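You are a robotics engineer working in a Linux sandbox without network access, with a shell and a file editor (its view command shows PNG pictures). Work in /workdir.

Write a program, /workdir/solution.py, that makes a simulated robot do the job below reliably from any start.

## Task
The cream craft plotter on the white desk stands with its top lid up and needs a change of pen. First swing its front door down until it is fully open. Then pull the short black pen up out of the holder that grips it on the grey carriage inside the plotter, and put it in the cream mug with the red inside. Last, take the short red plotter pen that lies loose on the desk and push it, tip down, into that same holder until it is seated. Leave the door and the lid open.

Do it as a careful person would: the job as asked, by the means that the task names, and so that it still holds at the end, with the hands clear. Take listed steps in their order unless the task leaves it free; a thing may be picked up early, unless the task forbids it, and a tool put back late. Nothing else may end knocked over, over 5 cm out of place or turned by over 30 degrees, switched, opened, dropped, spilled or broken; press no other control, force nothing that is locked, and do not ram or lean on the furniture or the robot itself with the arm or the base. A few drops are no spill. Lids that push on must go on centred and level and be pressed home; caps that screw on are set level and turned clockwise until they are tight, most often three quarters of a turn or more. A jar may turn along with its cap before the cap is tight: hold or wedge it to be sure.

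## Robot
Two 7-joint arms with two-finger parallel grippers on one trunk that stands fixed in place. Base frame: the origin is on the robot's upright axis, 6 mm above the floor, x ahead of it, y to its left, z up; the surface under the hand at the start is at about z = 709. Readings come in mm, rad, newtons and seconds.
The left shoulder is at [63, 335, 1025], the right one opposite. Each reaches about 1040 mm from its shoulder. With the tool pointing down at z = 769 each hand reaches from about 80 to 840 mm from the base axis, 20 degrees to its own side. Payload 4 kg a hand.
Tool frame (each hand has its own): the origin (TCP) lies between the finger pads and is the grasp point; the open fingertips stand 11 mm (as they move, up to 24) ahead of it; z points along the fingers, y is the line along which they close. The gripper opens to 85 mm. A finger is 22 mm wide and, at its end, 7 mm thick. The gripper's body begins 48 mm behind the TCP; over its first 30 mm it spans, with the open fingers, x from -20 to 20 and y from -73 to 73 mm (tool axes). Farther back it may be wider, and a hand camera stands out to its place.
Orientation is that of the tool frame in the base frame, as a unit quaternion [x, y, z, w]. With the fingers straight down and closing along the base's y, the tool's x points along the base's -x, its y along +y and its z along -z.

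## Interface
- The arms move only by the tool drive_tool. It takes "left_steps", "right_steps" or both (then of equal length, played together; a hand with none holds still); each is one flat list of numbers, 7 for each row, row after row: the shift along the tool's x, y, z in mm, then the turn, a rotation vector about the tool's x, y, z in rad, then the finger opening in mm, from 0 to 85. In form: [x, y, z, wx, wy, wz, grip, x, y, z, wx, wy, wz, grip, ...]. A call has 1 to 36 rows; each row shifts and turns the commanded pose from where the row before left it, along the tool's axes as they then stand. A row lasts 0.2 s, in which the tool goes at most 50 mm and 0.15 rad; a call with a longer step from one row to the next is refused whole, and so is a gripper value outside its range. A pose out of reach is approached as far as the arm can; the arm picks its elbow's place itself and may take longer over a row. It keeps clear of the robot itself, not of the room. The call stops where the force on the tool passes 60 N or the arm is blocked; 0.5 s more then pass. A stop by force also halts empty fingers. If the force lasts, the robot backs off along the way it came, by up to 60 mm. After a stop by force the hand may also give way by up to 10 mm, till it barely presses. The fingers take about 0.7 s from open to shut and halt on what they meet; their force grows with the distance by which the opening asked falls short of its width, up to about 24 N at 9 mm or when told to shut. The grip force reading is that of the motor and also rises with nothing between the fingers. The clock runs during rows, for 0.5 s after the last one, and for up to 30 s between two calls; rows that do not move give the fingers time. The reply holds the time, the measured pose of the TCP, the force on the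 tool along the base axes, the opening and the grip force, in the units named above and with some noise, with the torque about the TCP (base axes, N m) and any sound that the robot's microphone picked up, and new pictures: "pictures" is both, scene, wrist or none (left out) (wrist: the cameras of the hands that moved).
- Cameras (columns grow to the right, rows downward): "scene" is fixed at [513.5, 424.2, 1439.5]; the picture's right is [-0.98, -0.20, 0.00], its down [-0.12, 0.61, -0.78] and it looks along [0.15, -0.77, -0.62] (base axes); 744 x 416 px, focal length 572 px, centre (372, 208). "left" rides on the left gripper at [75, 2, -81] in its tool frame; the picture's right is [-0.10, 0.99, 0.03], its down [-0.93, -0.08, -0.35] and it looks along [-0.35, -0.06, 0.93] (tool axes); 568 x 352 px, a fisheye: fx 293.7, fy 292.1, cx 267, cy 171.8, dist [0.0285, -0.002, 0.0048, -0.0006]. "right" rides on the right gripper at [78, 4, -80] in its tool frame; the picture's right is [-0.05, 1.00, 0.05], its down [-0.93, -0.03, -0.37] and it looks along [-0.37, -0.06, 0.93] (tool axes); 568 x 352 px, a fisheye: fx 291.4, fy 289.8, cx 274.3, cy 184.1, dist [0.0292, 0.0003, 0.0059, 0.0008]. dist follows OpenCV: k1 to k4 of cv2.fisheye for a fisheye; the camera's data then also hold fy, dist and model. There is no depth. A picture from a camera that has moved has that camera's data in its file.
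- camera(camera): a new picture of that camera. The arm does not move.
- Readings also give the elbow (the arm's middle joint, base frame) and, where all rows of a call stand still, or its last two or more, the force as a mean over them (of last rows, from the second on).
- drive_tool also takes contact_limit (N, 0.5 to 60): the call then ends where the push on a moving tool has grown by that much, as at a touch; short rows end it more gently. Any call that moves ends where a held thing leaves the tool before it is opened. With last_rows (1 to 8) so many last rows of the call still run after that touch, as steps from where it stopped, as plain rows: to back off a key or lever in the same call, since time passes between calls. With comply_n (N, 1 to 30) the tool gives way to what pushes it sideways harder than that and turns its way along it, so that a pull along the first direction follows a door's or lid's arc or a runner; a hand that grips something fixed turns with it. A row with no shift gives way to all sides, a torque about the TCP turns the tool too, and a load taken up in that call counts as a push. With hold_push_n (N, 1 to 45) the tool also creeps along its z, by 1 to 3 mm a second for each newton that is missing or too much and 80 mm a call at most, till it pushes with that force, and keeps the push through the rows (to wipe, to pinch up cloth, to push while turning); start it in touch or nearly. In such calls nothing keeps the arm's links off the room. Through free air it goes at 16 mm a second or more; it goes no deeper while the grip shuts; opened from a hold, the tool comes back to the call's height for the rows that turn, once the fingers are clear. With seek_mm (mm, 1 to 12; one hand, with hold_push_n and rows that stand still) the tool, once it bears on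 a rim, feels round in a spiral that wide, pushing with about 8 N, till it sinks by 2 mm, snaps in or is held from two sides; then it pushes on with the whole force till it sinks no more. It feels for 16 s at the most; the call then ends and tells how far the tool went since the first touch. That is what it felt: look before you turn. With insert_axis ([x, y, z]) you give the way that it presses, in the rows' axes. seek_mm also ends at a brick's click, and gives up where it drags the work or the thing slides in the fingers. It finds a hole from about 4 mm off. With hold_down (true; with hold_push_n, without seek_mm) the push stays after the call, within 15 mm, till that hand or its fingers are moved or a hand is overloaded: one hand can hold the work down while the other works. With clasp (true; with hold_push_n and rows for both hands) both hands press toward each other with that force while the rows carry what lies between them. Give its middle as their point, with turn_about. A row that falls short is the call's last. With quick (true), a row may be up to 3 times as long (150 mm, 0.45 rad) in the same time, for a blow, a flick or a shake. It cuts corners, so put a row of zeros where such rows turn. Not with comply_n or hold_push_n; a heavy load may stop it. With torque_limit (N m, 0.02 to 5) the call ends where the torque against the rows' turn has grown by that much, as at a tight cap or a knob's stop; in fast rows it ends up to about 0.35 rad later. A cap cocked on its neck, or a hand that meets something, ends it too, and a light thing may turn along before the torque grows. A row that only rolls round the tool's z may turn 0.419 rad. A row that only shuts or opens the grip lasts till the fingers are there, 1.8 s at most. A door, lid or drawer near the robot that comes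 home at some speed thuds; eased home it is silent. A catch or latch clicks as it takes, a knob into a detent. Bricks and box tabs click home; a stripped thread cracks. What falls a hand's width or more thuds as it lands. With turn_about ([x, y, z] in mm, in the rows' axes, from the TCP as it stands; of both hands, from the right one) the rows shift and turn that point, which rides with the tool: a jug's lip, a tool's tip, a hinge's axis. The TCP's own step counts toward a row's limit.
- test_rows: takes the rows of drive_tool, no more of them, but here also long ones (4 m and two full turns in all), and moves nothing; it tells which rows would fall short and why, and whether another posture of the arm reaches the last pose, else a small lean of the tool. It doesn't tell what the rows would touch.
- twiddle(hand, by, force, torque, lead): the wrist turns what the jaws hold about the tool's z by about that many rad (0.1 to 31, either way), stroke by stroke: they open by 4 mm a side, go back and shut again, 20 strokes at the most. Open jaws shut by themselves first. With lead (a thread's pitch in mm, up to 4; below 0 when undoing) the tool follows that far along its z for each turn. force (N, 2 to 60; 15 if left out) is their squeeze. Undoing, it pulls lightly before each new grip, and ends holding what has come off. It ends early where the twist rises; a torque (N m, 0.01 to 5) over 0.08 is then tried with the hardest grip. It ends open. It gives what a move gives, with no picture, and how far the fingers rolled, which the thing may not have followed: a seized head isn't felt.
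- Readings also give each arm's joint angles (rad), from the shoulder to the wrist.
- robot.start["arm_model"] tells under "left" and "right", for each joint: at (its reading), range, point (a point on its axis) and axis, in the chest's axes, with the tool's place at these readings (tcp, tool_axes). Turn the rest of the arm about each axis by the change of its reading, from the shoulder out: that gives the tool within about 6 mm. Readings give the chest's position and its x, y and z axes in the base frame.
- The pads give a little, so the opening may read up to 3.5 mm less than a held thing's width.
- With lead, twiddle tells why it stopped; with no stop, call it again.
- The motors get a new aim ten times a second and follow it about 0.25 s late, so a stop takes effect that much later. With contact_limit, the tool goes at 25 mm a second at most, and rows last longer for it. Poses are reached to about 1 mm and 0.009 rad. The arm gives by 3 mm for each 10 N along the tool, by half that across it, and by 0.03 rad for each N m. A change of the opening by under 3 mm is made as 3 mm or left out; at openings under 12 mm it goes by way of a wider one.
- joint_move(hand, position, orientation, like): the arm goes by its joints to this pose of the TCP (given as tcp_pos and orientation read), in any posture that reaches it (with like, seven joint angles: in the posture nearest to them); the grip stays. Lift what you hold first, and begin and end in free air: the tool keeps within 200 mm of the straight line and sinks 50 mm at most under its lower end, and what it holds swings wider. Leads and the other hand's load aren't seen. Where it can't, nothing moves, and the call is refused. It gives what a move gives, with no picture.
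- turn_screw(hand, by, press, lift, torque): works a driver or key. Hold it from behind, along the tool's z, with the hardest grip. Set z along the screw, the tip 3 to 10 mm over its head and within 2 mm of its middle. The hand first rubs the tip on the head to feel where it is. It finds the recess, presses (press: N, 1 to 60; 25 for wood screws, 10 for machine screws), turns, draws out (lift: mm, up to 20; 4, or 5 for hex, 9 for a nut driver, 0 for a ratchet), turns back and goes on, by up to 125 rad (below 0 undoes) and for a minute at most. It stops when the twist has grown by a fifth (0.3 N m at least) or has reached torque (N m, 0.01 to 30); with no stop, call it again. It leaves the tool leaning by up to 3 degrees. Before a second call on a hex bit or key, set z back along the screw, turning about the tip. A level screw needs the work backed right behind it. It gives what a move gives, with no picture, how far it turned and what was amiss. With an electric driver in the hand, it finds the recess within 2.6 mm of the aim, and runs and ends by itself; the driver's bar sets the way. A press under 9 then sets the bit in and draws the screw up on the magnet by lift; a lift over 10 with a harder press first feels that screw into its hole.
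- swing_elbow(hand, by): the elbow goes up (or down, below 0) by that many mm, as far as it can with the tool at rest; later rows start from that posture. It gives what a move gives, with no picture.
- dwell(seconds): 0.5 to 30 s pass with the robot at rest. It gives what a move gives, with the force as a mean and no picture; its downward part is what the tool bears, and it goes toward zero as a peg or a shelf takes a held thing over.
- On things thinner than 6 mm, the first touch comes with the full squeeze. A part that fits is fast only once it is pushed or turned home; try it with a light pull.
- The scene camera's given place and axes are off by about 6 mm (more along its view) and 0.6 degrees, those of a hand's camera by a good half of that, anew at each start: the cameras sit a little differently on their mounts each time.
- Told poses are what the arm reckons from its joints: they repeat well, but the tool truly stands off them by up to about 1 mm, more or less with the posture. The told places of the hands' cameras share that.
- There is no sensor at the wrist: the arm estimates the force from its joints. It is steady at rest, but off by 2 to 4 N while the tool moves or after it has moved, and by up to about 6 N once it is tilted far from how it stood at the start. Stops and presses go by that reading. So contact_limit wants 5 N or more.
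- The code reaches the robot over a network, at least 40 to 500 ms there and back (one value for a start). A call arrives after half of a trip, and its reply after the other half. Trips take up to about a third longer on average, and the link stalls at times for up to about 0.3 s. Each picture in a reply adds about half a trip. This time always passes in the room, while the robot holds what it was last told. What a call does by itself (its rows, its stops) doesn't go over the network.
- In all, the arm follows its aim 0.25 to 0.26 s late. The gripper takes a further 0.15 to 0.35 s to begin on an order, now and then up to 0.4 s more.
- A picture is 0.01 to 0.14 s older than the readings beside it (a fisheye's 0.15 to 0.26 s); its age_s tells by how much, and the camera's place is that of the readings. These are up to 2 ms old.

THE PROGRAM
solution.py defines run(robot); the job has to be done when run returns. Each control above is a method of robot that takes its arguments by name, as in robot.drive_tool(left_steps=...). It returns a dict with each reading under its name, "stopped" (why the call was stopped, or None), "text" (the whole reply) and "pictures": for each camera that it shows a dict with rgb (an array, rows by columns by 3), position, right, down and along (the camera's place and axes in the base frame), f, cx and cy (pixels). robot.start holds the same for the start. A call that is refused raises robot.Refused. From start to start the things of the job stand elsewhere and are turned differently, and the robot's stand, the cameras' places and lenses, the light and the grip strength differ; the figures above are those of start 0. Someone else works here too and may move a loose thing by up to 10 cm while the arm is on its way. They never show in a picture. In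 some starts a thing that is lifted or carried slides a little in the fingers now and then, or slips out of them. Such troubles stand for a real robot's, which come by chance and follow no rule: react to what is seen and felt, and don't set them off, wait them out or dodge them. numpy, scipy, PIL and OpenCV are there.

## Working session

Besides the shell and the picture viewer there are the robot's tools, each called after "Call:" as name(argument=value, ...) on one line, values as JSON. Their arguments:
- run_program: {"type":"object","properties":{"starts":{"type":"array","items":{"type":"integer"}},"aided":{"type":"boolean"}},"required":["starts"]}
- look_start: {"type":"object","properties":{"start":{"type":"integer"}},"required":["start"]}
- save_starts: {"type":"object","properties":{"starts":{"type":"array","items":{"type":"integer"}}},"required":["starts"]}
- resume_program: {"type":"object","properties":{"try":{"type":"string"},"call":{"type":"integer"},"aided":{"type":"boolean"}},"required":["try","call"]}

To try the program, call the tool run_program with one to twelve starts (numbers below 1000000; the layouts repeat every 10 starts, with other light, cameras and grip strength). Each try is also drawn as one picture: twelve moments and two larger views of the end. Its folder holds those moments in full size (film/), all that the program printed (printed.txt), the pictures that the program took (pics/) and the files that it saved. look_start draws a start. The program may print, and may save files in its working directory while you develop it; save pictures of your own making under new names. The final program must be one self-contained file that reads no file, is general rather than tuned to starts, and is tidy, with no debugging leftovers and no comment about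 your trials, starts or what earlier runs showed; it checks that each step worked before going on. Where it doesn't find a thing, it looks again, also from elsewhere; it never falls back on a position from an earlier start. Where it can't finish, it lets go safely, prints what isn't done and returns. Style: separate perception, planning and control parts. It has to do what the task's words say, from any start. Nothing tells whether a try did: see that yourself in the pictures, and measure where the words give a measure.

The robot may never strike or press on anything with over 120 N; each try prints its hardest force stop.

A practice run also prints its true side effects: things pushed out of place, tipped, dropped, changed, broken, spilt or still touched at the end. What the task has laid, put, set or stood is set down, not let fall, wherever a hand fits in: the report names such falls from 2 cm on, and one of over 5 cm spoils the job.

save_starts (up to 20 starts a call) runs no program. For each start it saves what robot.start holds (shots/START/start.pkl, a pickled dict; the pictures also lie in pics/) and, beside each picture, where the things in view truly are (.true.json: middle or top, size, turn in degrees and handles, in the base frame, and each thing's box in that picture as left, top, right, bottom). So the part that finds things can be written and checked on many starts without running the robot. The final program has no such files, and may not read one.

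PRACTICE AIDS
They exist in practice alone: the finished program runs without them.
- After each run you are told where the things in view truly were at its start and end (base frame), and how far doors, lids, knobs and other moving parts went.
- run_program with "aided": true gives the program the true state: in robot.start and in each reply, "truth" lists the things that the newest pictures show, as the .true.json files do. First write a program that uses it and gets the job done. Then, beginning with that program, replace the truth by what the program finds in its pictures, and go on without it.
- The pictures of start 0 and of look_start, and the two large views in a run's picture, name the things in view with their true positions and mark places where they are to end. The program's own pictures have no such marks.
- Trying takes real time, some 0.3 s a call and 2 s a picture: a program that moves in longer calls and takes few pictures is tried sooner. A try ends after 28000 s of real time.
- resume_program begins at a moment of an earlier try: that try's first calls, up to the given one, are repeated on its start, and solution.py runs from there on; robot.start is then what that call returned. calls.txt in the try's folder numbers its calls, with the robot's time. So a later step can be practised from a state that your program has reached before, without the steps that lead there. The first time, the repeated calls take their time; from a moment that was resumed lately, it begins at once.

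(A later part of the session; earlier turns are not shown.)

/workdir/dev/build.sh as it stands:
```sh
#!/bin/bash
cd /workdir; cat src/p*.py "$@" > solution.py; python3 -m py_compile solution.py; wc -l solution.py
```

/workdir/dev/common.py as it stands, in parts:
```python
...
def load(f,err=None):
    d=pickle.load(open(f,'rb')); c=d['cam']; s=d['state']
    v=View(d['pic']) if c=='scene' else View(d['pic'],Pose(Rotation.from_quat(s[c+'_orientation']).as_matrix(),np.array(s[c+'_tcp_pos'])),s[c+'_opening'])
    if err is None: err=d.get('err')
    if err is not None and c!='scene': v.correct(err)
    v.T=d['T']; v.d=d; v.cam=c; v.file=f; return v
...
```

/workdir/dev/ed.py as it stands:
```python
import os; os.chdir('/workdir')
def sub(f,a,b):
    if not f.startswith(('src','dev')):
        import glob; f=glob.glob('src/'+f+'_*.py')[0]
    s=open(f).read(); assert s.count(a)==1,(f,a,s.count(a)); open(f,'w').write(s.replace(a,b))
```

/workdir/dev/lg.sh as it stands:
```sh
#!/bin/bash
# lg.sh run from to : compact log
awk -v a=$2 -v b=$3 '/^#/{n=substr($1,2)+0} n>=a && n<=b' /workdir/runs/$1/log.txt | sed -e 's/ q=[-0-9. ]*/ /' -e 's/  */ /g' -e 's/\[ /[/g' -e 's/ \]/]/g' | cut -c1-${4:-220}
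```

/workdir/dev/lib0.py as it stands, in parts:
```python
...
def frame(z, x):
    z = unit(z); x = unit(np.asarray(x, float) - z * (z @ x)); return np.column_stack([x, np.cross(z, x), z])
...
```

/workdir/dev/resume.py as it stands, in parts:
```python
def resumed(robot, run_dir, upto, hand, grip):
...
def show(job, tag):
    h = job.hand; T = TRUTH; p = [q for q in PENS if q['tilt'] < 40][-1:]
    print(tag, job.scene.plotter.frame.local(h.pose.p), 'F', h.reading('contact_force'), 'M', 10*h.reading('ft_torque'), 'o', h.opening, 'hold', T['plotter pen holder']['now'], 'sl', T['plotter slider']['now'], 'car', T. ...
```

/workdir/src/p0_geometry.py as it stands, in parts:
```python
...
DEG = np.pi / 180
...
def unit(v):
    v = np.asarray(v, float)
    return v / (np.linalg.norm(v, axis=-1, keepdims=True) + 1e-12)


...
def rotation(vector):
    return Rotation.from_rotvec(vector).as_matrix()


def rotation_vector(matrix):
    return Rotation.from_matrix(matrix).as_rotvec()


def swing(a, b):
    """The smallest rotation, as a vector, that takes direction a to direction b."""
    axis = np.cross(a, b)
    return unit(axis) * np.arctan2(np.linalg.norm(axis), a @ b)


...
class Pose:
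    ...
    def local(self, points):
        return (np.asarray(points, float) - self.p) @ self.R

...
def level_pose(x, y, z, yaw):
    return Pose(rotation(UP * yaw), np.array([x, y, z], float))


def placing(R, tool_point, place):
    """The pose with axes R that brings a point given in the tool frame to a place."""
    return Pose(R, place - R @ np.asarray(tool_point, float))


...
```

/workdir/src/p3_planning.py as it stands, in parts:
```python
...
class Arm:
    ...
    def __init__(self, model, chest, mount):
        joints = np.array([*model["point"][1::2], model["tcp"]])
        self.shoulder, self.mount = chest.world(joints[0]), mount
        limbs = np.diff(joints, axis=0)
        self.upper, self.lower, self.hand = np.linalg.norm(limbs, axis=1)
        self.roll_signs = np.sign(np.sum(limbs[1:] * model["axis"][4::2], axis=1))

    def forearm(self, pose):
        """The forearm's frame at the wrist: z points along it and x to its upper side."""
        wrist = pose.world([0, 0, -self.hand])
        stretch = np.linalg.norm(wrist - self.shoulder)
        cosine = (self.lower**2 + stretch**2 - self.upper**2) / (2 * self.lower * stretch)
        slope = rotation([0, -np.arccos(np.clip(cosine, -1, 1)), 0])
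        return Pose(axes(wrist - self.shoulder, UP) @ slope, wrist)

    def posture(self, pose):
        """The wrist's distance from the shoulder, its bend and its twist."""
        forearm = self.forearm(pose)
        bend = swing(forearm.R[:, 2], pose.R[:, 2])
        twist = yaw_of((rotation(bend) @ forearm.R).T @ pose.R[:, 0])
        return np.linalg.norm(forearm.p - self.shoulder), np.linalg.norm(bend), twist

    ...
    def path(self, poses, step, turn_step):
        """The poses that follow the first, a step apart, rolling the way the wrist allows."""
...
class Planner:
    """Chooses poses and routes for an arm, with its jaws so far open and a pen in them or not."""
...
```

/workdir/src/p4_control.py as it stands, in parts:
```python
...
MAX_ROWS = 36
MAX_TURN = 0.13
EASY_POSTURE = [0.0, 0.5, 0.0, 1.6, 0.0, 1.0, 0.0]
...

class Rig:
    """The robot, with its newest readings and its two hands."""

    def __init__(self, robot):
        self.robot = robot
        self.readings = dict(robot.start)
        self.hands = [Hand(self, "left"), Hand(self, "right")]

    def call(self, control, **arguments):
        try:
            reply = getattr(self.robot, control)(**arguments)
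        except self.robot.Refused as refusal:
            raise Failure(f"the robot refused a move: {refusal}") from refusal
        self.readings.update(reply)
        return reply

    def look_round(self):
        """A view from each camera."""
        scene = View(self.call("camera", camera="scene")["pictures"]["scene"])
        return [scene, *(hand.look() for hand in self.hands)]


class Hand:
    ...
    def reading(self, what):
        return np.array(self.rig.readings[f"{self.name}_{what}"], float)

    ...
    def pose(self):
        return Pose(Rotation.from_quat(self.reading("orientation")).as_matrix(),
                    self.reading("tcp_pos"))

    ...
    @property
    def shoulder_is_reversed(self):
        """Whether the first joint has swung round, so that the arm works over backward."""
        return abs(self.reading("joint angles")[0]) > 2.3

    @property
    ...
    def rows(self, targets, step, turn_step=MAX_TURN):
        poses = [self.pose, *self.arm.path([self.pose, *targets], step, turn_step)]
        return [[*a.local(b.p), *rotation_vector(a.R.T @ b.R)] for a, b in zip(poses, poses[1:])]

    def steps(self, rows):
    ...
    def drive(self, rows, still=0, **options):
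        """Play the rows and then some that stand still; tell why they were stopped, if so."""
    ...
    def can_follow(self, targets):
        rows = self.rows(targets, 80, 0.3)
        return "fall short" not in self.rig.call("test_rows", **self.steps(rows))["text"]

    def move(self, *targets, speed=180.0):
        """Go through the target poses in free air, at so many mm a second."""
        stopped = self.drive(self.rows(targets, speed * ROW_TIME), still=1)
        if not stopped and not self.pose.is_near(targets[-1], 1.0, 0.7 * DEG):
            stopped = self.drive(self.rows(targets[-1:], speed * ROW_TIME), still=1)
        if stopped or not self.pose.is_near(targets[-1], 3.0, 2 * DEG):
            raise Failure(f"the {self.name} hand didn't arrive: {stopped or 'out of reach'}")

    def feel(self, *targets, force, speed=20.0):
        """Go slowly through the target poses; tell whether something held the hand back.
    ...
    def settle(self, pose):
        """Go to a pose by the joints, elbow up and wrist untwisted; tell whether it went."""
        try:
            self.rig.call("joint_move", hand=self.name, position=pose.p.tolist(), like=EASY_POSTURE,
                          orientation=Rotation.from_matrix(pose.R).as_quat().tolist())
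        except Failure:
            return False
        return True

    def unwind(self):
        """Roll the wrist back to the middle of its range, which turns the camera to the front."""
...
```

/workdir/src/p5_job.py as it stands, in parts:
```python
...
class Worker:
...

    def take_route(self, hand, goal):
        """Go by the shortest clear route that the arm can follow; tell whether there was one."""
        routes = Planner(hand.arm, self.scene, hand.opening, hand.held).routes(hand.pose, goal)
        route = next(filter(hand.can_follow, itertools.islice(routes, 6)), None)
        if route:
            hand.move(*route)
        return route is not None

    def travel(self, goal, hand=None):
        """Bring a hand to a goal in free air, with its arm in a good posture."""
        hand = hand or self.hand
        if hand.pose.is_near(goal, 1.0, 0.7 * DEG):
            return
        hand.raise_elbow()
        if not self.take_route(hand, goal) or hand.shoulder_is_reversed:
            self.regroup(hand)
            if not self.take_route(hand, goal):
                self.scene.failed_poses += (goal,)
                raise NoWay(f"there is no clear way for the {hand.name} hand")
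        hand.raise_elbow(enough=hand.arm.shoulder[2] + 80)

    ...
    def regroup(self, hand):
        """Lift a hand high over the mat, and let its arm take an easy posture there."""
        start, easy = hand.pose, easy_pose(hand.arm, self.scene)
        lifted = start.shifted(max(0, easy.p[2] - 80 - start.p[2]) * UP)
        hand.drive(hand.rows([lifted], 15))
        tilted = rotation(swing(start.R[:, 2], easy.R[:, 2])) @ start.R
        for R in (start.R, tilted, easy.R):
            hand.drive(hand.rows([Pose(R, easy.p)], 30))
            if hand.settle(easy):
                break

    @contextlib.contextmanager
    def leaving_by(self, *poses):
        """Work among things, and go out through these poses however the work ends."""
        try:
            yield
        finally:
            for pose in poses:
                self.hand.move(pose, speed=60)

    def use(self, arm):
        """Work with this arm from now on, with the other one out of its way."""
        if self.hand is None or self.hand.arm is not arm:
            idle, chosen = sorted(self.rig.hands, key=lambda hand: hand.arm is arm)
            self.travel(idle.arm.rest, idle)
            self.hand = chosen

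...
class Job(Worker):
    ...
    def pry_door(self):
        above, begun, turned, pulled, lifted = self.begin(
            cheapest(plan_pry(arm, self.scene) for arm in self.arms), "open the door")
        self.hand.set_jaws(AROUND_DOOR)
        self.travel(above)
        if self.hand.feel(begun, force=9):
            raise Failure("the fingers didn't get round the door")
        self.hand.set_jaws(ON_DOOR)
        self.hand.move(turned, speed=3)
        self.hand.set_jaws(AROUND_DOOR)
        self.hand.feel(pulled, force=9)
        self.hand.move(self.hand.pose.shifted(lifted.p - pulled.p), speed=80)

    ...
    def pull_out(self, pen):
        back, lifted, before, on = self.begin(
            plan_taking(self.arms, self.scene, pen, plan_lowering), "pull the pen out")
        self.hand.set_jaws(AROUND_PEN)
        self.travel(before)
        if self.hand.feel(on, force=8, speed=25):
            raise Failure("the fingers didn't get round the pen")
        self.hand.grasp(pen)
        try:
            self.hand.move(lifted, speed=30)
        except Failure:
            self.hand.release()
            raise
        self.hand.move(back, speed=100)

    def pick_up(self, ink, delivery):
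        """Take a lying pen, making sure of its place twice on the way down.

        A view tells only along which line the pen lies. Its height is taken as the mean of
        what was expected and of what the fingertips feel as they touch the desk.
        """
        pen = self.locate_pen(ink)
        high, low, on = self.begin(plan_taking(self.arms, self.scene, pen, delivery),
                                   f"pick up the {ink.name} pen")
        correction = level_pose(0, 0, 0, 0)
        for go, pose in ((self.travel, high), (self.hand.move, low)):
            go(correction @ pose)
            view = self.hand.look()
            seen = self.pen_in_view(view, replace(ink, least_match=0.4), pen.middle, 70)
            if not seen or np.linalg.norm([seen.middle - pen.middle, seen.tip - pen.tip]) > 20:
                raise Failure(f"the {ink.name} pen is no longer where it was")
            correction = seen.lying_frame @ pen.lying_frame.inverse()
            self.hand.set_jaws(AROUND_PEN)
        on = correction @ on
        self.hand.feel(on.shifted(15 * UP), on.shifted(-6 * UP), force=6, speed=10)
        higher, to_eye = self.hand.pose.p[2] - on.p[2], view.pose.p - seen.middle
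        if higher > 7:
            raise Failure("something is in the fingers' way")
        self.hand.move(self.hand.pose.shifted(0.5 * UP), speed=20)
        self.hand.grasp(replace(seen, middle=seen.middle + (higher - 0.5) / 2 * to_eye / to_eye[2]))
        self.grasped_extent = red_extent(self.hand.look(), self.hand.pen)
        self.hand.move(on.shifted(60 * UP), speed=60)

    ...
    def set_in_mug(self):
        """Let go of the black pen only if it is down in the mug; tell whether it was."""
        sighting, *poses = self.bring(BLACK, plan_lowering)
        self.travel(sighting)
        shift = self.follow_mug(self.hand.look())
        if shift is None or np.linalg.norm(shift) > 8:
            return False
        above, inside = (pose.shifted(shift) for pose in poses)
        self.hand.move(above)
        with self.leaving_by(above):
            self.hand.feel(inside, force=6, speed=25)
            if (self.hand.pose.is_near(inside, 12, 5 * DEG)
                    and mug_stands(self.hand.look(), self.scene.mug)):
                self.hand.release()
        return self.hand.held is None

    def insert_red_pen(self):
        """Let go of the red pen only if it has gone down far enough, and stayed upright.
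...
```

```bash
cd /workdir && for r in runs/02[3-7]*; do grep -B1 " settle" $r/log.txt | sed -e 's/  */ /g' -e 's/F=\[[^]]*\]//' -e 's/<[a-z_<]*//' | grep -v "^--" | awk -v r=$(basename $r) '{print r, $0}' | cut -c1-130; done | head -50
```

```text
023_start32 #17 t=21 l regroup p=[-240.3 20. 279.6]  o=85.2 ez=1443 q=1.3 -0.1 0.8 2.5 1.1 1.1 -2.3
023_start32 #18 t=29 l settle p=[-240.6 20.1 280. ]  o=85.2 ez=1418 q=-0.6 -0.4 -0.0 2.4 -0.1 0.5 0.2
023_start32 #27 t=45 l regroup p=[-217. 86.8 243.8]  o=85.2 ez=1388 q=1.2 -0.5 3.1 2.5 -1.2 1.2 3.0 !! left hand out of reach, app
023_start32 #28 t=54 l settle p=[-243.2 20. 279.5]  o=85.2 ez=1423 q=-0.7 -0.3 -0.1 2.5 -0.2 0.4 0.3
023_start32 #53 t=93 l regroup p=[-242.8 20. 279.7]  o=85.2 ez=1418 q=-0.5 -0.4 0.0 2.5 -3.1 -0.3 3.0
023_start32 #54 t=103 l settle p=[-242. 20.4 280.3]  o=85.2 ez=1423 q=-0.7 -0.3 -0.1 2.5 -0.2 0.4 0.3
023_start32 #69 t=128 l regroup p=[-224.9 28. 277.7]  o=85.2 ez=1380 q=-2.7 0.6 -1.7 2.5 2.2 -0.3 -1.2 !! left hand out of reach, 
023_start32 #70 t=137 l settle p=[-240.9 19.1 280.5]  o=85.2 ez=1423 q=-0.7 -0.3 -0.1 2.5 -0.2 0.4 0.2
023_start32 #84 t=162 l regroup p=[-223.7 28.1 278.3]  o=85.2 ez=1407 q=-2.7 0.4 -1.6 2.5 2.0 -0.5 -1.0 !! left hand out of reach,
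023_start32 #85 t=171 l settle p=[-240.5 18.8 280. ]  o=85.2 ez=1423 q=-0.7 -0.3 -0.1 2.5 -0.2 0.4 0.3
023_start32 #100 t=196 l regroup p=[-226.4 28.2 277.7]  o=85.2 ez=1378 q=-2.7 0.6 -1.7 2.5 2.2 -0.3 -1.2 !! left hand out of reach
023_start32 #101 t=204 l settle p=[-240.3 19.4 280.8]  o=85.2 ez=1423 q=-0.7 -0.3 -0.1 2.5 -0.2 0.4 0.2
023_start32 #115 t=228 l regroup p=[-225.1 27.1 278.7]  o=85.2 ez=1429 q=-2.7 0.3 -1.5 2.5 2.0 -0.7 -0.8 !! left hand out of reach
023_start32 #116 t=237 l settle p=[-240.6 18.6 280.1]  o=85.2 ez=1423 q=-0.7 -0.3 -0.1 2.5 -0.2 0.4 0.3
023_start32 #131 t=262 l regroup p=[-224. 29. 277.4]  o=85.2 ez=1392 q=-2.7 0.5 -1.6 2.5 2.1 -0.4 -1.0 !! left hand out of reach, 
023_start32 #132 t=272 l settle p=[-240.4 19.9 280.3]  o=85.2 ez=1423 q=-0.7 -0.3 -0.1 2.5 -0.2 0.4 0.3
023_start32 #148 t=298 l regroup p=[-225.3 29. 278.5]  o=85.2 ez=1428 q=-2.7 0.3 -1.5 2.5 2.0 -0.7 -0.8 !! left hand out of reach,
023_start32 #149 t=308 l settle p=[-240.2 19.3 280. ]  o=85.2 ez=1423 q=-0.7 -0.3 -0.1 2.5 -0.2 0.4 0.3
023_start32 #165 t=334 l regroup p=[-224.2 28.6 279.1]  o=85.2 ez=1411 q=-2.7 0.4 -1.6 2.5 2.0 -0.5 -0.9 !! left hand out of reach
023_start32 #166 t=342 l settle p=[-240.7 19.9 280.2]  o=85.2 ez=1423 q=-0.7 -0.3 -0.1 2.5 -0.2 0.4 0.3
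025_start32 #50 t=72 l regroup p=[-238.9 18.9 279.7]  o=85.2 ez=1309 q=1.3 0.8 1.3 1.6 2.7 -0.7 -1.4
025_start32 #51 t=80 l settle p=[-240. 19.3 279.8]  o=85.2 ez=1412 q=-0.0 0.4 -0.5 1.7 0.5 0.5 -0.4
025_start32 #187 t=298 l regroup p=[-238.9 20.4 280.3]  o=16.8 ez=1207 q=3.0 -1.1 1.5 0.9 -1.9 -1.9 1.0
025_start32 #188 t=309 l settle p=[-240.3 19.8 280.2]  o=16.8 ez=1412 q=-0.0 0.4 -0.5 1.7 0.5 0.5 -0.4
025_start42 #208 t=315 l regroup p=[-238.7 18.5 279.4]  o=85.3 ez=1335 q=3.1 -0.8 2.0 1.9 1.8 1.4 -2.1
025_start42 #209 t=324 l settle p=[-239.5 19. 279.5]  o=85.3 ez=1412 q=-0.0 0.4 -0.5 1.7 0.5 0.5 -0.4
025_start52 #50 t=84 l regroup p=[-238.8 19.8 280.1]  o=84.7 ez=1306 q=1.3 0.8 1.3 1.6 2.7 -0.8 -1.4
025_start52 #51 t=92 l settle p=[-239.2 19.7 279.8]  o=84.7 ez=1412 q=-0.0 0.4 -0.5 1.7 0.5 0.5 -0.4
026_start32 #50 t=70 l regroup p=[-240.1 19.7 278.2]  o=85.2 ez=1263 q=1.4 1.0 1.5 1.6 2.4 -0.8 -1.2
026_start32 #51 t=78 l settle p=[-239.8 20.2 280.4]  o=85.2 ez=1412 q=-0.0 0.4 -0.5 1.7 0.5 0.5 -0.4
026_start40 #151 t=207 r regroup p=[-236.7 19.9 279.9]  o=17.2 ez=1263 q=0.8 1.0 0.7 0.6 2.7 -1.7 -1.5
026_start40 #152 t=215 r settle p=[-235.7 19.1 279.9]  o=17.2 ez=1390 q=0.3 0.5 -0.4 1.6 0.4 0.5 -0.4
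026_start40 #204 t=282 r regroup p=[-236.6 17.6 279.5]  o=17.2 ez=1264 q=0.8 1.0 0.7 0.6 2.7 -1.7 -1.5
026_start40 #205 t=291 r settle p=[-236.6 17.5 279.9]  o=17.2 ez=1390 q=0.3 0.5 -0.4 1.6 0.5 0.5 -0.4
026_start40 #256 t=358 r regroup p=[-237. 20.1 279.7]  o=16.8 ez=1242 q=0.9 1.0 0.9 0.5 2.7 -1.7 -1.5
026_start40 #257 t=368 r settle p=[-236.5 20. 279.5]  o=16.8 ez=1390 q=0.3 0.5 -0.4 1.6 0.5 0.5 -0.4
026_start40 #317 t=440 r regroup p=[-236.9 18. 280.2]  o=16.8 ez=1241 q=0.9 1.0 0.8 0.5 2.7 -1.7 -1.5
026_start40 #318 t=449 r settle p=[-237. 18.4 279.3]  o=16.8 ez=1390 q=0.3 0.5 -0.4 1.6 0.5 0.5 -0.4
026_start40 #370 t=520 r regroup p=[-237. 19.2 279.6]  o=17.2 ez=1262 q=0.8 1.0 0.7 0.6 2.7 -1.7 -1.5
026_start40 #371 t=528 r settle p=[-236.5 19. 279.6]  o=17.2 ez=1390 q=0.3 0.5 -0.4 1.6 0.5 0.5 -0.4
026_start40 #420 t=593 r regroup p=[-237.2 17.9 280.6]  o=17.2 ez=1263 q=0.8 1.0 0.7 0.6 2.7 -1.7 -1.5
026_start40 #421 t=608 r settle p=[-236.7 18.3 279.9]  o=17.2 ez=1391 q=0.3 0.5 -0.4 1.6 0.4 0.5 -0.3
026_start40 #471 t=677 r regroup p=[-237.2 19.1 279.4]  o=17.2 ez=1261 q=0.8 1.0 0.7 0.6 2.6 -1.7 -1.5
026_start40 #472 t=685 r settle p=[-236.5 18.4 279.8]  o=17.2 ez=1390 q=0.3 0.5 -0.4 1.6 0.5 0.5 -0.4
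026_start40 #520 t=748 r regroup p=[-236.8 18. 279.8]  o=16.8 ez=1239 q=0.9 1.0 0.9 0.5 2.7 -1.7 -1.5
026_start40 #521 t=759 r settle p=[-236.9 17.7 279.3]  o=16.8 ez=1391 q=0.3 0.5 -0.4 1.6 0.4 0.5 -0.3
026_start47 #164 t=232 r regroup p=[-233.6 19.6 279.3]  o=85.2 ez=1236 q=1.3 1.0 0.3 1.2 1.3 1.2 -2.2
026_start47 #165 t=238 r settle p=[-233.7 19.3 279.6]  o=85.2 ez=1348 q=0.5 0.7 -0.5 1.3 0.5 0.6 -0.4
026_start47 #213 t=296 l regroup p=[-235. 20.7 278.2]  o=85.2 ez=1381 q=0.2 0.6 0.5 1.5 -0.9 1.3 2.0
026_start47 #214 t=304 l settle p=[-234.7 19.8 280.2]  o=85.2 ez=1427 q=-0.2 0.3 -0.6 2.0 0.5 0.4 -0.5
```

```bash
cd /workdir && python3 - <<'EOF'
exec(open('/workdir/dev/ed.py').read())
sub('p3','''        self.roll_signs = np.sign(np.sum(limbs[1:] * model["axis"][4::2], axis=1))
''','''        self.roll_signs = np.sign(np.sum(limbs[1:] * model["axis"][4::2], axis=1))
        self.model = model

    def tool_at(self, angles):
        """The tool's pose in the chest's frame at these joint angles."""
        model, moved = self.model, level_pose(0, 0, 0, 0)
        for point, axis, turn in zip(model["point"], model["axis"], angles - model["at"]):
            moved = moved @ placing(rotation(turn * unit(axis)), point, point)
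        return moved @ Pose(np.transpose(model["tool_axes"]), model["tcp"])
''')
sub('p4','''    def shoulder_is_reversed(self):
        """Whether the first joint has swung round, so that the arm works over backward."""
        return abs(self.reading("joint angles")[0]) > 2.3
''','''    def is_contorted(self):
        """Whether the shoulder or the wrist has swung round, so that it works over backward."""
        shoulder, *_, roll, bend, _ = self.reading("joint angles")
        return abs(shoulder) > 2.3 or (abs(roll) > 1.9 and bend < 0)
''')
sub('p4','''        poses = [self.pose, *self.arm.path([self.pose, *targets], step, turn_step)]
        return [[*a.local(b.p), *rotation_vector(a.R.T @ b.R)] for a, b in zip(poses, poses[1:])]
''','''        return rows_through([self.pose, *self.arm.path([self.pose, *targets], step, turn_step)])
''')
sub('p4','''class Rig:
''','''def rows_through(poses):
    return [[*a.local(b.p), *rotation_vector(a.R.T @ b.R)] for a, b in zip(poses, poses[1:])]


class Rig:
''')
sub('p4','''        """Go to a pose by the joints, elbow up and wrist untwisted; tell whether it went."""
''','''        """Go to a pose by the joints, with the elbow up and the wrist untwisted.

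        The robot may refuse, as it does with a load. Then rows bring the wrist alone round.
        """
''')
sub('p4','''        except Failure:
            return False
        return True
''','''        except Failure:
            angles = self.reading("joint angles")
            way = np.linspace(angles, [*angles[:4], *EASY_POSTURE[4:]], 2 * MAX_ROWS)
            self.drive(rows_through([self.arm.tool_at(angles) for angles in way]), still=1)
''')
sub('p5','''hand.shoulder_is_reversed:''','''(hand.is_contorted and not hand.held):''')
sub('p5','''        hand.drive(hand.rows([lifted], 15))
        tilted = rotation(swing(start.R[:, 2], easy.R[:, 2])) @ start.R
        for R in (start.R, tilted, easy.R):
            hand.drive(hand.rows([Pose(R, easy.p)], 30))
            if hand.settle(easy):
                break
''','''        tilted = rotation(swing(start.R[:, 2], easy.R[:, 2])) @ start.R
        hand.drive(hand.rows([lifted], 15))
        hand.drive(hand.rows([Pose(start.R, easy.p), Pose(tilted, easy.p)], 30))
        hand.settle(easy)
''')
EOF
cat > dev/y.py <<'EOF'
def run(robot):
    job = resumed(robot, '027_start40', 121, 'right', 0.0)
    h = job.hand; q = h.reading('joint angles'); print('q', np.round(q, 2), h.pose.p, h.opening)
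    T = h.arm.tool_at(q); print(T.p + [0,0,1024.8], rotation_vector(T.R.T @ h.pose.R) / DEG)
    job.regroup(h); print(h.reading('joint angles'), h.pose.p, job.rig.readings['time_s'])
    job.grasped_extent = np.array([-45.2, 32])
    job.insert_red_pen(); show(job, 'end')
EOF
dev/build.sh dev/hooks.py dev/resume.py dev/y.py
# how often is the wrist flipped at the end of a travel in past runs?
for r in runs/026*; do grep "move<take_route" $r/log.txt | sed -e 's/ !!.*//' | awk -v r=$(basename $r) '{j5=$(NF-2); j6=$(NF-1); if ((j5>1.9||j5<-1.9) && j6<0) s=s" "$1"("j5","j6","$NF")"} END{print r, substr(s,1,200)}'; done
```

```text
2045 solution.py
026_start32  #34(2.3,-0.7,-1.2) #106(-2.7,-1.7,3.0) #148(-2.4,-1.4,1.8) #149(-2.4,-1.4,1.8) #182(-2.5,-0.3,1.5) #183(-2.5,-0.3,1.5) #191(-3.0,-0.5,1.3) #222(-2.6,-1.8,2.7) #223(-2.6,-1.8,2.7)
026_start40  #112(2.4,-0.4,-2.4) #113(2.4,-0.5,-2.4) #116(2.8,-0.7,-1.3) #144(2.7,-1.2,-1.4) #178(2.7,-1.3,-1.4) #197(2.6,-1.2,-1.4) #230(2.7,-1.4,-1.5) #249(2.7,-1.3,-1.5) #250(2.7,-1.3,-1.5) #281(2.7,-1.4,-1.5)
026_start42  #185(-2.0,-0.4,1.5)
026_start43  #27(2.1,-0.4,-2.6) #31(2.7,-0.3,-0.9) #32(2.7,-0.3,-0.9) #70(2.3,-0.8,-2.6) #78(2.4,-1.0,-2.7) #79(2.4,-1.0,-2.7) #97(2.2,-0.3,-2.1) #98(2.2,-0.3,-2.1) #101(3.1,-1.6,-2.6) #102(3.1,-1.6,-2.6)
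026_start44 
026_start45 
026_start47 
026_start48 
026_start50  #77(-2.1,-0.8,1.3) #78(-2.1,-0.8,1.3) #85(-2.6,-0.6,2.6) #86(-2.5,-0.6,2.6) #95(-2.5,-0.5,2.5) #103(-2.0,-0.8,1.1) #104(-2.0,-0.8,1.1)
026_start51 
026_start53 
026_start57 
```

Call:
resume_program(try="027_start40", call=122, aided=true)

```text
start 40: the program ran to its end; ended at 246 s after 34 calls; force stops 0; side effects: none; picture: runs/030_start40/film.png
truly, at the start (base frame, mm): plotter front door middle [842.0, -26.0, 777.0], turned to 0.0 degrees (shut 0.0, open 88.0); plotter pen middle [889.0, -161.0, 779.0], turned -96.0 degrees; heart mug middle [592.0, -292.0, 757.0], turned 173.0 degrees; plotter pen middle [451.0, -325.0, 717.0], turned -11.0 degrees; pen holder top [889.0, -161.0, 738.0], turned -96.0 degrees; lamp head middle [873.0, -349.0, 1201.0], turned to 0.0 degrees (shut -20.0, open 35.0); headphone cord middle [524.0, -474.0, 721.0]; store flyer middle [342.0, -419.0, 709.0], its own corners [[367.0, -341.0, 709.0], [261.0, -437.0, 709.0], [316.0, -497.0, 709.0], [422.0, -401.0, 709.0]], 100% lying open; birthday coupon middle [365.0, -451.0, 710.0], its own corners [[373.0, -389.0, 710.0], [306.0, -472.0, 710.0], [358.0, -514.0, 709.0], [425.0, -431.0, 709.0]], 100% lying open; receipt middle [343.0, -447.0, 710.0], its own corners [[348.0, -391.0, 710.0], [292.0, -474.0, 710.0], [337.0, -503.0, 709.0], [393.0, -420.0, 709.0]], 100% lying open; headphones middle [514.0, -539.0, 729.0], turned 16.0 degrees
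truly, at the end (base frame, mm): plotter front door middle [793.0, -21.0, 730.0], turned to 88.0 degrees (shut 0.0, open 88.0); plotter pen middle [615.0, -302.0, 722.0], turned -94.0 degrees; heart mug middle [592.0, -292.0, 757.0], turned 173.0 degrees; plotter pen middle [889.0, -161.0, 785.0], turned -51.0 degrees; pen holder top [889.0, -161.0, 730.0], turned -96.0 degrees; plotter power key middle [850.0, -224.0, 840.0], slid to -0.0 (shut 0.0, open 2.0); plotter slider middle [886.0, -184.0, 780.0], slid to -0.5 (shut -33.0, open 33.0); plotter heart key middle [848.0, -246.0, 840.0], slid to -0.0 (shut 0.0, open 2.0); plotter pen holder middle [889.0, -161.0, 756.0], slid to 7.8 (shut 0.0, open 9.0); craft plotter middle [912.0, -43.0, 774.0], turned -96.0 degrees; plotter star key middle [846.0, -268.0, 840.0], slid to -0.0 (shut 0.0, open 2.0); plotter carriage middle [923.0, -189.0, 784.0], slid to -0.0 (shut 0.0, open 277.0); plotter lid middle [972.0, -39.0, 901.0], turned to 92.0 degrees (shut 0.0, open 92.0); grid craft mat middle [688.0, 9.0, 710.0], turned -95.0 degrees; weeding pick middle [946.0, 161.0, 833.0], turned -111.0 degrees; stone coaster middle [807.0, -390.0, 714.0], turned -96.0 degrees
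truly, parts that move: plotter front door turns from 0 (shut) to 88 (open) degrees: 0 at the start, 0 to 88 on the way, 88 at the end; lamp head turns from -20 (shut) to 35 (open) degrees: 0 at the start, 0 to 0 on the way, 0 at the end; glasses case flap turns from 0 (shut) to 140 (open) degrees: -0 at the start, -0 to -0 on the way, -0 at the end; plotter power key slides from 0 (shut) to 2 (open) mm: -0 at the start, -0 to -0 on the way, -0 at the end; plotter lid turns from 0 (shut) to 92 (open) degrees: 92 at the start, 92 to 92 on the way, 92 at the end; plotter pen holder slides from 0 (shut) to 9 (open) mm: -0 at the start, -0 to 8.6 on the way, 7.8 at the end; plotter heart key slides from 0 (shut) to 2 (open) mm: -0 at the start, -0 to -0 on the way, -0 at the end; plotter slider slides from -33 (shut) to 33 (open) mm: 0 at the start, -0.5 to 0 on the way, -0.5 at the end
q [ 0.5  0.6  0.6  2.   2.7 -0.6 -1.2] [ 450.  -296.8  795.3] 10.3
[ 449.7 -297.2  795. ] [ 0.   0.1 -0.1]
[ 1.3  1.   1.6  1.6  2.4 -1.3 -2.5] [ 526.2 -161.5  952.4] 203.2
end [-18.7 -91.3 162. ] F [-0.9  5.8  0.5] M [ 0.   5.3 -4.4] o 17.6 hold 7.8 sl -0.5 car -0.0 [(785.0, 55.0, 0)]
```

```bash
cd /workdir && cat runs/030_start40/log.txt | sed -e 's/  */ /g' -e 's/F=\[[^]]*\]//' | cut -c1-250 | head -24
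```

```text
#1 t=183 r regroup p=[-360.7 -308.5 201.1]  o=10.3 ez=1407 q=0.7 0.4 0.7 1.9 2.9 -0.9 -1.4 !! held off [ 0.1 -0.1 -0.1] tilt 95 vs 94
#2 t=188 r regroup p=[-234.5 18.9 278.3]  o=10.3 ez=1381 q=1.0 0.6 0.7 1.6 2.4 -0.6 -1.5 !! held off [ 0.7 -0.1 0.4] tilt 74 vs 73
#3 t=196 r settle<regroup p=[-93.6 -68.3 401.4]  o=10.3 ez=1320 q=1.3 0.8 1.3 1.6 2.0 -0.2 -1.8 !! held off [0.7 0.4 0.2] tilt 57 vs 57
#4 t=203 r settle<regroup p=[-299.1 -166.4 242.3]  o=10.3 ez=1249 q=1.3 1.0 1.6 1.6 2.4 -1.3 -2.5 !! held off [ 0.3 -0. 0.7] tilt 85 vs 85
#5 t=205 r raise_elbow<travel<insert_red_pen p=[-298.9 -166.4 242. ]  o=10.3 ez=1364 q=1.1 0.6 0.9 1.6 3.0 -1.0 -3.0 !! right hand out of reach, approached as far as the arm can: row 1 !! held off [1. 0.4 0.5] tilt 85 vs 85
#6 test right hand would fall short: row 4, 5, 6 (row 4: joint 7 at its end (1 is at the shoulder); short by 40.0 mm and 0.227 rad; another posture of the arm reaches the last pose)
#7 test right hand would fall short: row 4, 5, 6 (row 4: joint 7 at its end (1 is at the shoulder); short by 46.0 mm and 0.244 rad; another posture of the arm reaches the last pose)
#8 test right hand would fall short: row 3, 4, 5, 6 (row 3: joint 7 at its end (1 is at the shoulder); short by 11.0 mm and 0.087 rad; another posture of the arm reaches the last pose)
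#9 test right hand would fall short: row 4, 5, 6 (row 4: joint 7 at its end (1 is at the shoulder); short by 46.0 mm and 0.244 rad; another posture of the arm reaches the last pose)
#10 test right hand would fall short: row 3, 4, 5, 6 (row 3: joint 7 at its end (1 is at the shoulder); short by 11.0 mm and 0.087 rad; another posture of the arm reaches the last pose)
#11 test right hand would fall short: row 4, 5, 6 (row 4: joint 7 at its end (1 is at the shoulder); short by 46.0 mm and 0.244 rad; another posture of the arm reaches the last pose)
#12 t=207 r regroup<travel<insert_red_pen p=[-298.8 -166.5 241.8]  o=10.3 ez=1364 q=1.1 0.6 0.9 1.6 3.0 -1.0 -3.0 !! held off [1.1 0.3 0.3] tilt 85 vs 85
#13 t=210 r regroup<travel<insert_red_pen p=[-235.2 19.7 281. ]  o=10.3 ez=1340 q=1.2 0.7 1.2 1.6 2.0 -0.8 -2.3 !! held off [0.7 0.3 0.4] tilt 56 vs 55
#14 t=218 r settle<regroup<travel p=[ -78.7 -104.8 445.7]  o=10.3 ez=1359 q=1.2 0.6 1.0 1.6 1.3 0.2 -1.4 !! held off [ 0.7 -0. -0.2] tilt 35 vs 35
#15 t=225 r settle<regroup<travel p=[-264.5 -246.5 291.3]  o=10.3 ez=1391 q=0.9 0.5 0.5 1.6 0.5 1.1 -0.4 !! held off [ 0.5 0.1 -0.2] tilt 82 vs 81
#17 t=229 r move<take_route<travel p=[-17.4 -92.7 162.4]  o=10.3 ez=988 q=1.1 1.6 1.2 1.1 0.6 0.6 -2.2 !! held off [ 1.5 -0.1 0.2] tilt 0 vs 0
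#18 t=230 r move<take_route<travel p=[-18.6 -90.9 162.9]  o=10.3 ez=989 q=1.1 1.6 1.2 1.1 0.6 0.7 -2.2 !! held off [ 1. -0.2 0.2] tilt 0 vs 0
#19 t=232 r raise_elbow<travel<insert_red_pen p=[-18.8 -91. 162.7]  o=10.3 ez=1091 q=0.9 1.4 0.5 1.1 1.4 1.0 -2.5 !! held off [ 0.3 0.1 -0.4] tilt 1 vs 0
#20 t=234 r move<insert_red_pen p=[ 44.3 -121.6 147. ]  o=10.3 ez=1055 q=0.8 1.5 0.5 0.9 1.5 1.0 -2.5 !! held off [ 0.9 -0.3 0.6] tilt 0 vs 0
#21 pic right insertredpen
 red_extent [-45.5 32.2] [] 0.0s
#22 t=235 r press<insert_red_pen p=[ 44.6 -121.5 139.1]  o=10.3 ez=1048 q=0.8 1.5 0.5 0.9 1.5 1.0 -2.5 !! held off [ 0.8 -0.1 0.4] tilt 0 vs 0
#23 t=236 r press<insert_red_pen p=[ 44.5 -121.3 131.8]  o=10.3 ez=1042 q=0.7 1.5 0.5 0.9 1.5 1.0 -2.5 !! held off [1.1 0. 0.6] tilt 0 vs 0
#24 t=237 r press<insert_red_pen p=[ 44.2 -121.9 123.8]  o=10.3 ez=1034 q=0.7 1.5 0.5 0.9 1.5 1.0 -2.5 !! held off [1.1 0.8 0.2] tilt 0 vs 1
```

```bash
cd /workdir && python3 - <<'EOF'
exec(open('/workdir/dev/ed.py').read())
sub('p4','''            angles = self.reading("joint angles")
            way = np.linspace(angles, [*angles[:4], *EASY_POSTURE[4:]], 2 * MAX_ROWS)
            self.drive(rows_through([self.arm.tool_at(angles) for angles in way]), still=1)
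''','''            self.turn_joints([5], 0.45)
            self.turn_joints([4, 6], 0.0)

    def turn_joints(self, joints, angle):
        """Move the tool as it would if just these joints turned to an angle."""
        start, goal = self.reading("joint angles"), self.reading("joint angles")
        goal[joints] = angle
        way = np.linspace(start, goal, 2 + int(abs(goal - start).sum() / MAX_TURN))
        self.drive(rows_through([self.arm.tool_at(angles) for angles in way]), still=1)
''')
EOF
cat > dev/y.py <<'EOF'
def run(robot):
    job = resumed(robot, '027_start40', 121, 'right', 0.0)
    h = job.hand
    def st(t): print(t, h.reading('joint angles'), job.scene.plotter.frame.local(h.pose.p), job.rig.readings['time_s'])
    job.regroup(h); st('regrouped')
    for j5, j7 in ((2.8, -1.0), (-2.6, 2.6), (-2.0, 1.0), (2.2, -2.8), (-2.8, 1.2)):
        h.turn_joints([5], -0.5); h.turn_joints([4], j5 / 2); h.turn_joints([6], j7); h.turn_joints([4], j5); st('  flipped')
        job.regroup(h); st('regrouped')
EOF
dev/build.sh dev/hooks.py dev/resume.py dev/y.py
```

```text
2052 solution.py
```

Call:
resume_program(try="027_start40", call=122)

```text
start 40: the program ran to its end; ended at 318 s after 48 calls; force stops 0; side effects: plot pen red is still touched; picture: runs/031_start40/film.png
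truly, at the start (base frame, mm): plotter front door middle [842.0, -26.0, 777.0], turned to 0.0 degrees (shut 0.0, open 88.0); plotter pen middle [889.0, -161.0, 779.0], turned -96.0 degrees; heart mug middle [592.0, -292.0, 757.0], turned 173.0 degrees; plotter pen middle [451.0, -325.0, 717.0], turned -11.0 degrees; pen holder top [889.0, -161.0, 738.0], turned -96.0 degrees; lamp head middle [873.0, -349.0, 1201.0], turned to 0.0 degrees (shut -20.0, open 35.0); headphone cord middle [524.0, -474.0, 721.0]; store flyer middle [342.0, -419.0, 709.0], its own corners [[367.0, -341.0, 709.0], [261.0, -437.0, 709.0], [316.0, -497.0, 709.0], [422.0, -401.0, 709.0]], 100% lying open; birthday coupon middle [365.0, -451.0, 710.0], its own corners [[373.0, -389.0, 710.0], [306.0, -472.0, 710.0], [358.0, -514.0, 709.0], [425.0, -431.0, 709.0]], 100% lying open; receipt middle [343.0, -447.0, 710.0], its own corners [[348.0, -391.0, 710.0], [292.0, -474.0, 710.0], [337.0, -503.0, 709.0], [393.0, -420.0, 709.0]], 100% lying open; headphones middle [514.0, -539.0, 729.0], turned 16.0 degrees
truly, at the end (base frame, mm): plotter front door middle [793.0, -21.0, 730.0], turned to 88.0 degrees (shut 0.0, open 88.0); heart mug middle [592.0, -292.0, 757.0], turned 173.0 degrees; plotter pen middle [544.0, 85.0, 969.0], turned 26.0 degrees; pen holder top [889.0, -161.0, 738.0], turned -96.0 degrees; grid craft mat middle [688.0, 9.0, 710.0], turned -95.0 degrees; tablet cover middle [725.0, 337.0, 719.0], turned to -0.0 degrees (shut 0.0, open 150.0); tablet middle [725.0, 337.0, 713.0], turned -100.0 degrees; vinyl scraper card middle [931.0, 182.0, 816.0], turned -103.0 degrees; weeding pick middle [946.0, 161.0, 833.0], turned -111.0 degrees; plotter lid middle [972.0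, -39.0, 901.0], turned to 92.0 degrees (shut 0.0, open 92.0)
truly, parts that move: plotter front door turns from 0 (shut) to 88 (open) degrees: 0 at the start, 0 to 88 on the way, 88 at the end; lamp head turns from -20 (shut) to 35 (open) degrees: 0 at the start, 0 to 0 on the way, 0 at the end; glasses case flap turns from 0 (shut) to 140 (open) degrees: -0 at the start, -0 to -0 on the way, -0 at the end; plotter star key slides from 0 (shut) to 2 (open) mm: -0 at the start, -0 to -0 on the way, -0 at the end; plotter power key slides from 0 (shut) to 2 (open) mm: -0 at the start, -0 to -0 on the way, -0 at the end; plotter lid turns from 0 (shut) to 92 (open) degrees: 92 at the start, 92 to 92 on the way, 92 at the end; plotter heart key slides from 0 (shut) to 2 (open) mm: -0 at the start, -0 to -0 on the way, -0 at the end; plotter pen holder slides from 0 (shut) to 9 (open) mm: -0 at the start, -0 to -0 on the way, -0 at the end
regrouped [ 0.7  0.5  0.2  1.6  0.5  0.5 -0.4] [-173.3  -71.7  297. ] 196.8
  flipped [ 0.8  0.5  0.4  1.6  2.5 -0.5 -0.7] [-252.3   47.   283.2] 206.0
regrouped [ 0.7  0.5  0.2  1.6  0.4  0.5 -0.3] [-187.8  -52.9  290.4] 216.5
  flipped [ 1.3  0.8  1.3  1.6 -1.4  0.2  0.1] [-83.7 -73.8 432.1] 232.6
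regrouped [ 0.5  0.5 -0.1  1.6 -0.5  0.5  0.4] [-299.7   88.7  295.4] 248.4
  flipped [ 0.6  0.5 -0.   1.6 -1.9 -0.4  0.9] [-122.1  -54.6  360. ] 257.4
regrouped [ 0.4  0.5 -0.2  1.6 -0.5  0.6  0.4] [-322.5  100.2  293.4] 269.9
  flipped [-0.1  1.  -1.5  1.6  1.1  0.2  0.3] [-348.8  211.2  460.2] 286.9
regrouped [ 0.3  0.5 -0.4  1.6  0.4  0.5 -0.3] [-234.1   19.8  280.6] 294.7
  flipped [ 0.4  0.5 -0.2  1.6 -2.4 -0.4  0.9] [-179.6    6.1  312.8] 306.9
regrouped [ 0.5  0.5 -0.1  1.6 -0.4  0.5  0.4] [-292.6   83.   289.2] 318.5
```

```bash
cd /workdir && python3 - <<'EOF'
exec(open('/workdir/dev/ed.py').read())
sub('p5','''    def take_route(self, hand, goal):
        """Go by the shortest clear route that the arm can follow; tell whether there was one."""
        routes = Planner(hand.arm, self.scene, hand.opening, hand.held).routes(hand.pose, goal)
        route = next(filter(hand.can_follow, itertools.islice(routes, 6)), None)
        if route:
            hand.move(*route)
        return route is not None

    def travel(self, goal, hand=None):
        """Bring a hand to a goal in free air, with its arm in a good posture."""
''','''    def take_route(self, hand, goal, onward):
        """Go by the shortest clear route that the arm can follow; tell whether there was one."""
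        routes = Planner(hand.arm, self.scene, hand.opening, hand.held).routes(hand.pose, goal)
        for route in itertools.islice(routes, 6):
            if hand.can_follow([*route, *onward]):
                hand.move(*route)
                return True
        return False

    def travel(self, goal, *onward, hand=None):
        """Bring a hand to a goal in free air, in a posture that suits the onward poses too."""
''')
sub('p5','''        if not self.take_route(hand, goal) or (''','''        if not self.take_route(hand, goal, onward) or (''')
sub('p5','''            if not self.take_route(hand, goal):''','''            if not self.take_route(hand, goal, onward):''')
sub('p5','self.travel(idle.arm.rest, idle)','self.travel(idle.arm.rest, hand=idle)')
sub('p5','''        self.travel(above)
        if self.hand.feel(begun''','''        self.travel(above, begun, turned, pulled)
        if self.hand.feel(begun''')
sub('p5','''        self.travel(above)
        self.hand.feel(*arc''','''        self.travel(above, *arc)
        self.hand.feel(*arc''')
sub('p5','''        self.travel(before)
        if self.hand.feel(on, force=8, speed=25):''','''        self.travel(before, on, lifted)
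        if self.hand.feel(on, force=8, speed=25):''')
sub('p5','''        correction = level_pose(0, 0, 0, 0)
        for go, pose in ((self.travel, high), (self.hand.move, low)):
            go(correction @ pose)
''','''        self.travel(high, low, on)
        correction = level_pose(0, 0, 0, 0)
        for pose in (high, low):
            self.hand.move(correction @ pose)
''')
sub('p5','''        self.travel(above)
        with self.leaving_by(above):''','''        self.travel(above, down)
        with self.leaving_by(above):''')
sub('p5','self.travel(sighting)','self.travel(sighting, *poses)')
sub('p5','''        self.travel(before)
        with self.leaving_by(over, before):''','''        self.travel(before, over, deep)
        with self.leaving_by(over, before):''')
sub('p5','''        self.travel(before)
        with self.leaving_by(before):
            if self.hand.feel(on, force=8, speed=25):''','''        self.travel(before, on, lowest)
        with self.leaving_by(before):
            if self.hand.feel(on, force=8, speed=25):''')
sub('p5','''        self.travel(before)
''','''        self.travel(before, on)
''')
sub('p4','rows = self.rows(targets, 80, 0.3)\n','rows = self.rows(targets, 80, 0.3)[:MAX_ROWS]\n')
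EOF
grep -n "travel(" src/p5_job.py; dev/lg.sh 027_start47 118 175 170 | grep -v "^#[0-9]* test" | head -70
```

```text
39:    def travel(self, goal, *onward, hand=None):
55:            self.travel(goal)
82:            self.travel(idle.arm.rest, hand=idle)
216:            self.travel(peek)
288:        self.travel(above, begun, turned, pulled)
300:        self.travel(above, *arc)
308:        self.travel(before, on, lifted)
328:        self.travel(high, low, on)
350:        self.travel(above, down)
385:        self.travel(sighting, *poses)
404:        self.travel(before, over, deep)
427:        self.travel(before, on, lowest)
455:        self.travel(before, on)
475:            self.travel(self.hand.arm.rest)
#118 t=174 r set_jaws<grasp<pick_up p=[-356.1 -432.5 26.] F=[-2 1 2] o=10.4 ez=1315 
#119 pic right pickup
 red_extent [-44. 38.8] [] 0.0s
#120 t=176 r move<pick_up<bring p=[-356.5 -432.7 85.1] F=[0 -2 -1] o=10.4 ez=1348 !! held off [-0. -0.9 -0.6] tilt 94 vs 94
#122 t=182 r move<take_route<travel p=[-20.2 -110.4 162.6] F=[0 2 -2] o=10.4 ez=864 !! held off [0.5 -1.4 -0.9] tilt 1 vs 0
#123 t=183 r move<take_route<travel p=[-21. -111.2 159.2] F=[-1 0 -1] o=10.4 ez=860 !! held off [0.9 -0.7 -0.2] tilt 1 vs 1
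#124 t=189 r raise_elbow<travel<insert_red_pen p=[-20.6 -111.4 160.4] F=[-1 1 -1] o=10.4 ez=1067 !! right hand out of reach, approached as far as the arm can: row 1 !! he
#125 t=192 r move<insert_red_pen<_first p=[49.3 -122.1 144.3] F=[2 -1 -1] o=10.4 ez=1027 !! held off [0.9 -1.2 -0.1] tilt 0 vs 1
#126 t=193 r move<insert_red_pen<_first p=[48.3 -123.3 145.1] F=[1 -2 -2] o=10.4 ez=1029 !! held off [0.1 -0.5 -0.3] tilt 0 vs 1
#127 pic right insertredpen
 red_extent [-43.8 39.] [] 0.0s
#128 t=194 r press<insert_red_pen<_first p=[48.7 -123.7 136.5] F=[0 1 -2] o=10.4 ez=1021 !! held off [0.7 -0.9 -0.7] tilt 0 vs 1
 MOVED plotter pen holder [883.0, 66.0, 760.0] [883.0, 66.0, 755.0]
#129 t=195 r press<insert_red_pen<_first p=[48.6 -123. 130.1] F=[0 3 0] o=10.4 ez=1015 !! held off [0. -1.1 -0.6] tilt 0 vs 0
 MOVED plotter pen holder [883.0, 66.0, 755.0] [885.0, 67.0, 751.0]
#130 t=196 r press<insert_red_pen<_first p=[49.6 -122.4 126.4] F=[0 2 5] o=10.4 ez=1007 !! held off [0.5 -1.3 -0.9] tilt 1 vs 1
#131 t=197 r press<insert_red_pen<_first p=[49.8 -121.3 126.2] F=[2 1 9] o=10.4 ez=1003 !! held off [0.5 -1. -0.3] tilt 2 vs 1
#132 t=198 r press<insert_red_pen<_first p=[51.3 -120.9 125.9] F=[1 0 16] o=10.4 ez=997 !! held off [0.6 -0.4 -0.9] tilt 3 vs 2
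 MOVED plotter slider [890.0, 46.0, 776.0] [918.0, 46.0, 776.0]
 MOVED plotter pen holder [888.0, 70.0, 751.0] [916.0, 69.0, 753.0]
#133 t=199 r press<insert_red_pen<_first p=[48.3 -122.3 96.] F=[-1 2 -2] o=10.4 ez=984 !! held off [11.1 -1. 9.7] tilt 66 vs 0
#134 t=200 r press<insert_red_pen<_first p=[49. -122.5 95.8] F=[-2 3 0] o=10.4 ez=985 !! held off [11.3 -1.1 9.] tilt 66 vs 0
#135 pic right insertredpen
 red_extent [-30. 8.8] [] 0.0s
#136 t=202 r move<insert_red_pen<_first p=[48.5 -124.2 145.8] F=[0 0 -2] o=10.4 ez=1028 !! held off [11.3 -1.3 9.4] tilt 66 vs 0
#137 t=203 r move<insert_red_pen<_first p=[49.1 -123.2 144.4] F=[1 0 -2] o=10.4 ez=1026 !! held off [10.7 -0.8 9.] tilt 66 vs 0
#138 t=205 r move<insert_red_pen<_first p=[-20.9 -110.6 160.7] F=[3 1 -2] o=10.4 ez=1066 !! held off [11.4 -0.7 9.9] tilt 66 vs 0
#139 t=206 r move<insert_red_pen<_first p=[-19.6 -111.7 158.9] F=[1 1 -1] o=10.4 ez=1065 !! held off [11.2 -0.7 9.5] tilt 66 vs 0
#140 t=208 r raise_elbow<travel<lay_down p=[-19.4 -111.7 159.7] F=[0 0 -3] o=10.4 ez=1097 !! held off [11.4 -0.5 9.3] tilt 66 vs 0
#142 t=214 r move<take_route<travel p=[-223.7 -66.8 87.6] F=[2 -1 1] o=10.4 ez=1176 !! held off [11.4 -0.8 10.3] tilt 28 vs 94
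#143 t=215 r move<take_route<travel p=[-223.4 -68.2 88.2] F=[1 -1 -1] o=10.4 ez=1179 !! held off [11.1 -0.5 10.] tilt 28 vs 95
#144 t=217 r feel<lay_down<recover p=[-223.3 -68.2 66.3] F=[0 -2 1] o=10.4 ez=1169 !! stopped in row 10 (right hand): the force on the tool changed by as much as was aske
#145 t=218 r feel<lay_down<recover p=[-223.4 -68.2 66.3] F=[0 -2 1] o=10.4 ez=1169 !! held off [11.1 -0.6 9.2] tilt 29 vs 95
#146 t=219 r move<lay_down<recover p=[-223.1 -69.2 66.3] F=[0 0 1] o=10.4 ez=1169 !! held off [11.4 -0.7 9.1] tilt 29 vs 95
#147 t=220 r move<lay_down<recover p=[-223.4 -67.4 67.3] F=[-1 -1 0] o=10.4 ez=1169 !! held off [12. -0.7 10.1] tilt 29 vs 95
 PEN AT [597.0, 121.0, 715.0] 94
#148 t=222 r set_jaws<release<lay_down p=[-223.5 -67.6 67.1] F=[-1 -1 0] o=17.2 ez=1169 
#149 t=223 r move<lay_down<recover p=[-223.7 -67.8 87.7] F=[0 0 -2] o=17.2 ez=1177 
#150 t=225 r regroup<recover p=[-223.1 -68.6 200.4] F=[0 -2 0] o=17.2 ez=1218 
#151 t=227 r regroup<recover p=[-231.4 -15.1 250.2] F=[0 -1 0] o=17.2 ez=1164 !! right hand out of reach, approached as far as the arm can: row 3 (row 3: joint 4 at its e
#152 t=234 r settle<regroup<recover p=[-234.6 19. 279.9] F=[2 -2 1] o=17.2 ez=1349 
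#153 t=236 r set_jaws<inspect_holder<seat_red_pen p=[-234.7 19.1 280.] F=[2 -2 1] o=85.2 ez=1349 
#155 t=239 r move<take_route<travel p=[-98.8 1.1 222.8] F=[-1 -1 -2] o=85.2 ez=1201 
#156 pic right locateplotter
#157 t=241 r raise_elbow<travel<gets_to p=[-98.7 1.3 223.3] F=[0 -1 0] o=85.2 ez=1233 
#159 t=242 r move<take_route<travel p=[-84.8 11.6 269.7] F=[0 -1 -1] o=85.2 ez=1246 
#160 pic right locateplotter
 find_plotter [809.8 187.4 704.4] yaw 6.3 scale [100.4 100.1 100.2] door 86.0 [0.99] 1.8s
#162 t=246 r move<take_route<travel p=[-9.5 -107.1 155.8] F=[1 0 -1] o=85.2 ez=1169 
#163 pic right inspectholder
#165 t=248 r move<take_route<travel p=[-4.2 -103.1 117.8] F=[0 0 -2] o=85.2 ez=1090 
#166 pic right inspectholder
#168 t=251 r move<take_route<travel p=[-30.5 -111.9 114.9] F=[1 -2 -1] o=85.2 ez=1089 
#169 pic right inspectholder
 find_holder [891.9 68.6 773.] [0.61] 0.6s
 find_holder_pen None [0.0] 0.1s
#171 t=255 r move<take_route<travel p=[-235. -99.1 179.] F=[0 -2 1] o=85.2 ez=1356 
#172 pic right locatepen
 find_lying_pen [596.9 121.5 712.7] dir [95.4 -28.9 7.8] s 0.987 [1.0, 0.83] 0.2s
 plan_taking cost 3.0 arm y -335 [] 4.7s
#174 t=264 r move<take_route<travel p=[-247.9 -30. 141.] F=[0 -1 -1] o=85.2 ez=1223 
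#175 pic right pickup
 find_lying_pen [597.4 120.5 712.7] dir [95.6 -28.3 7.5] s 0.978 [1.0, 0.78] 0.3s
```

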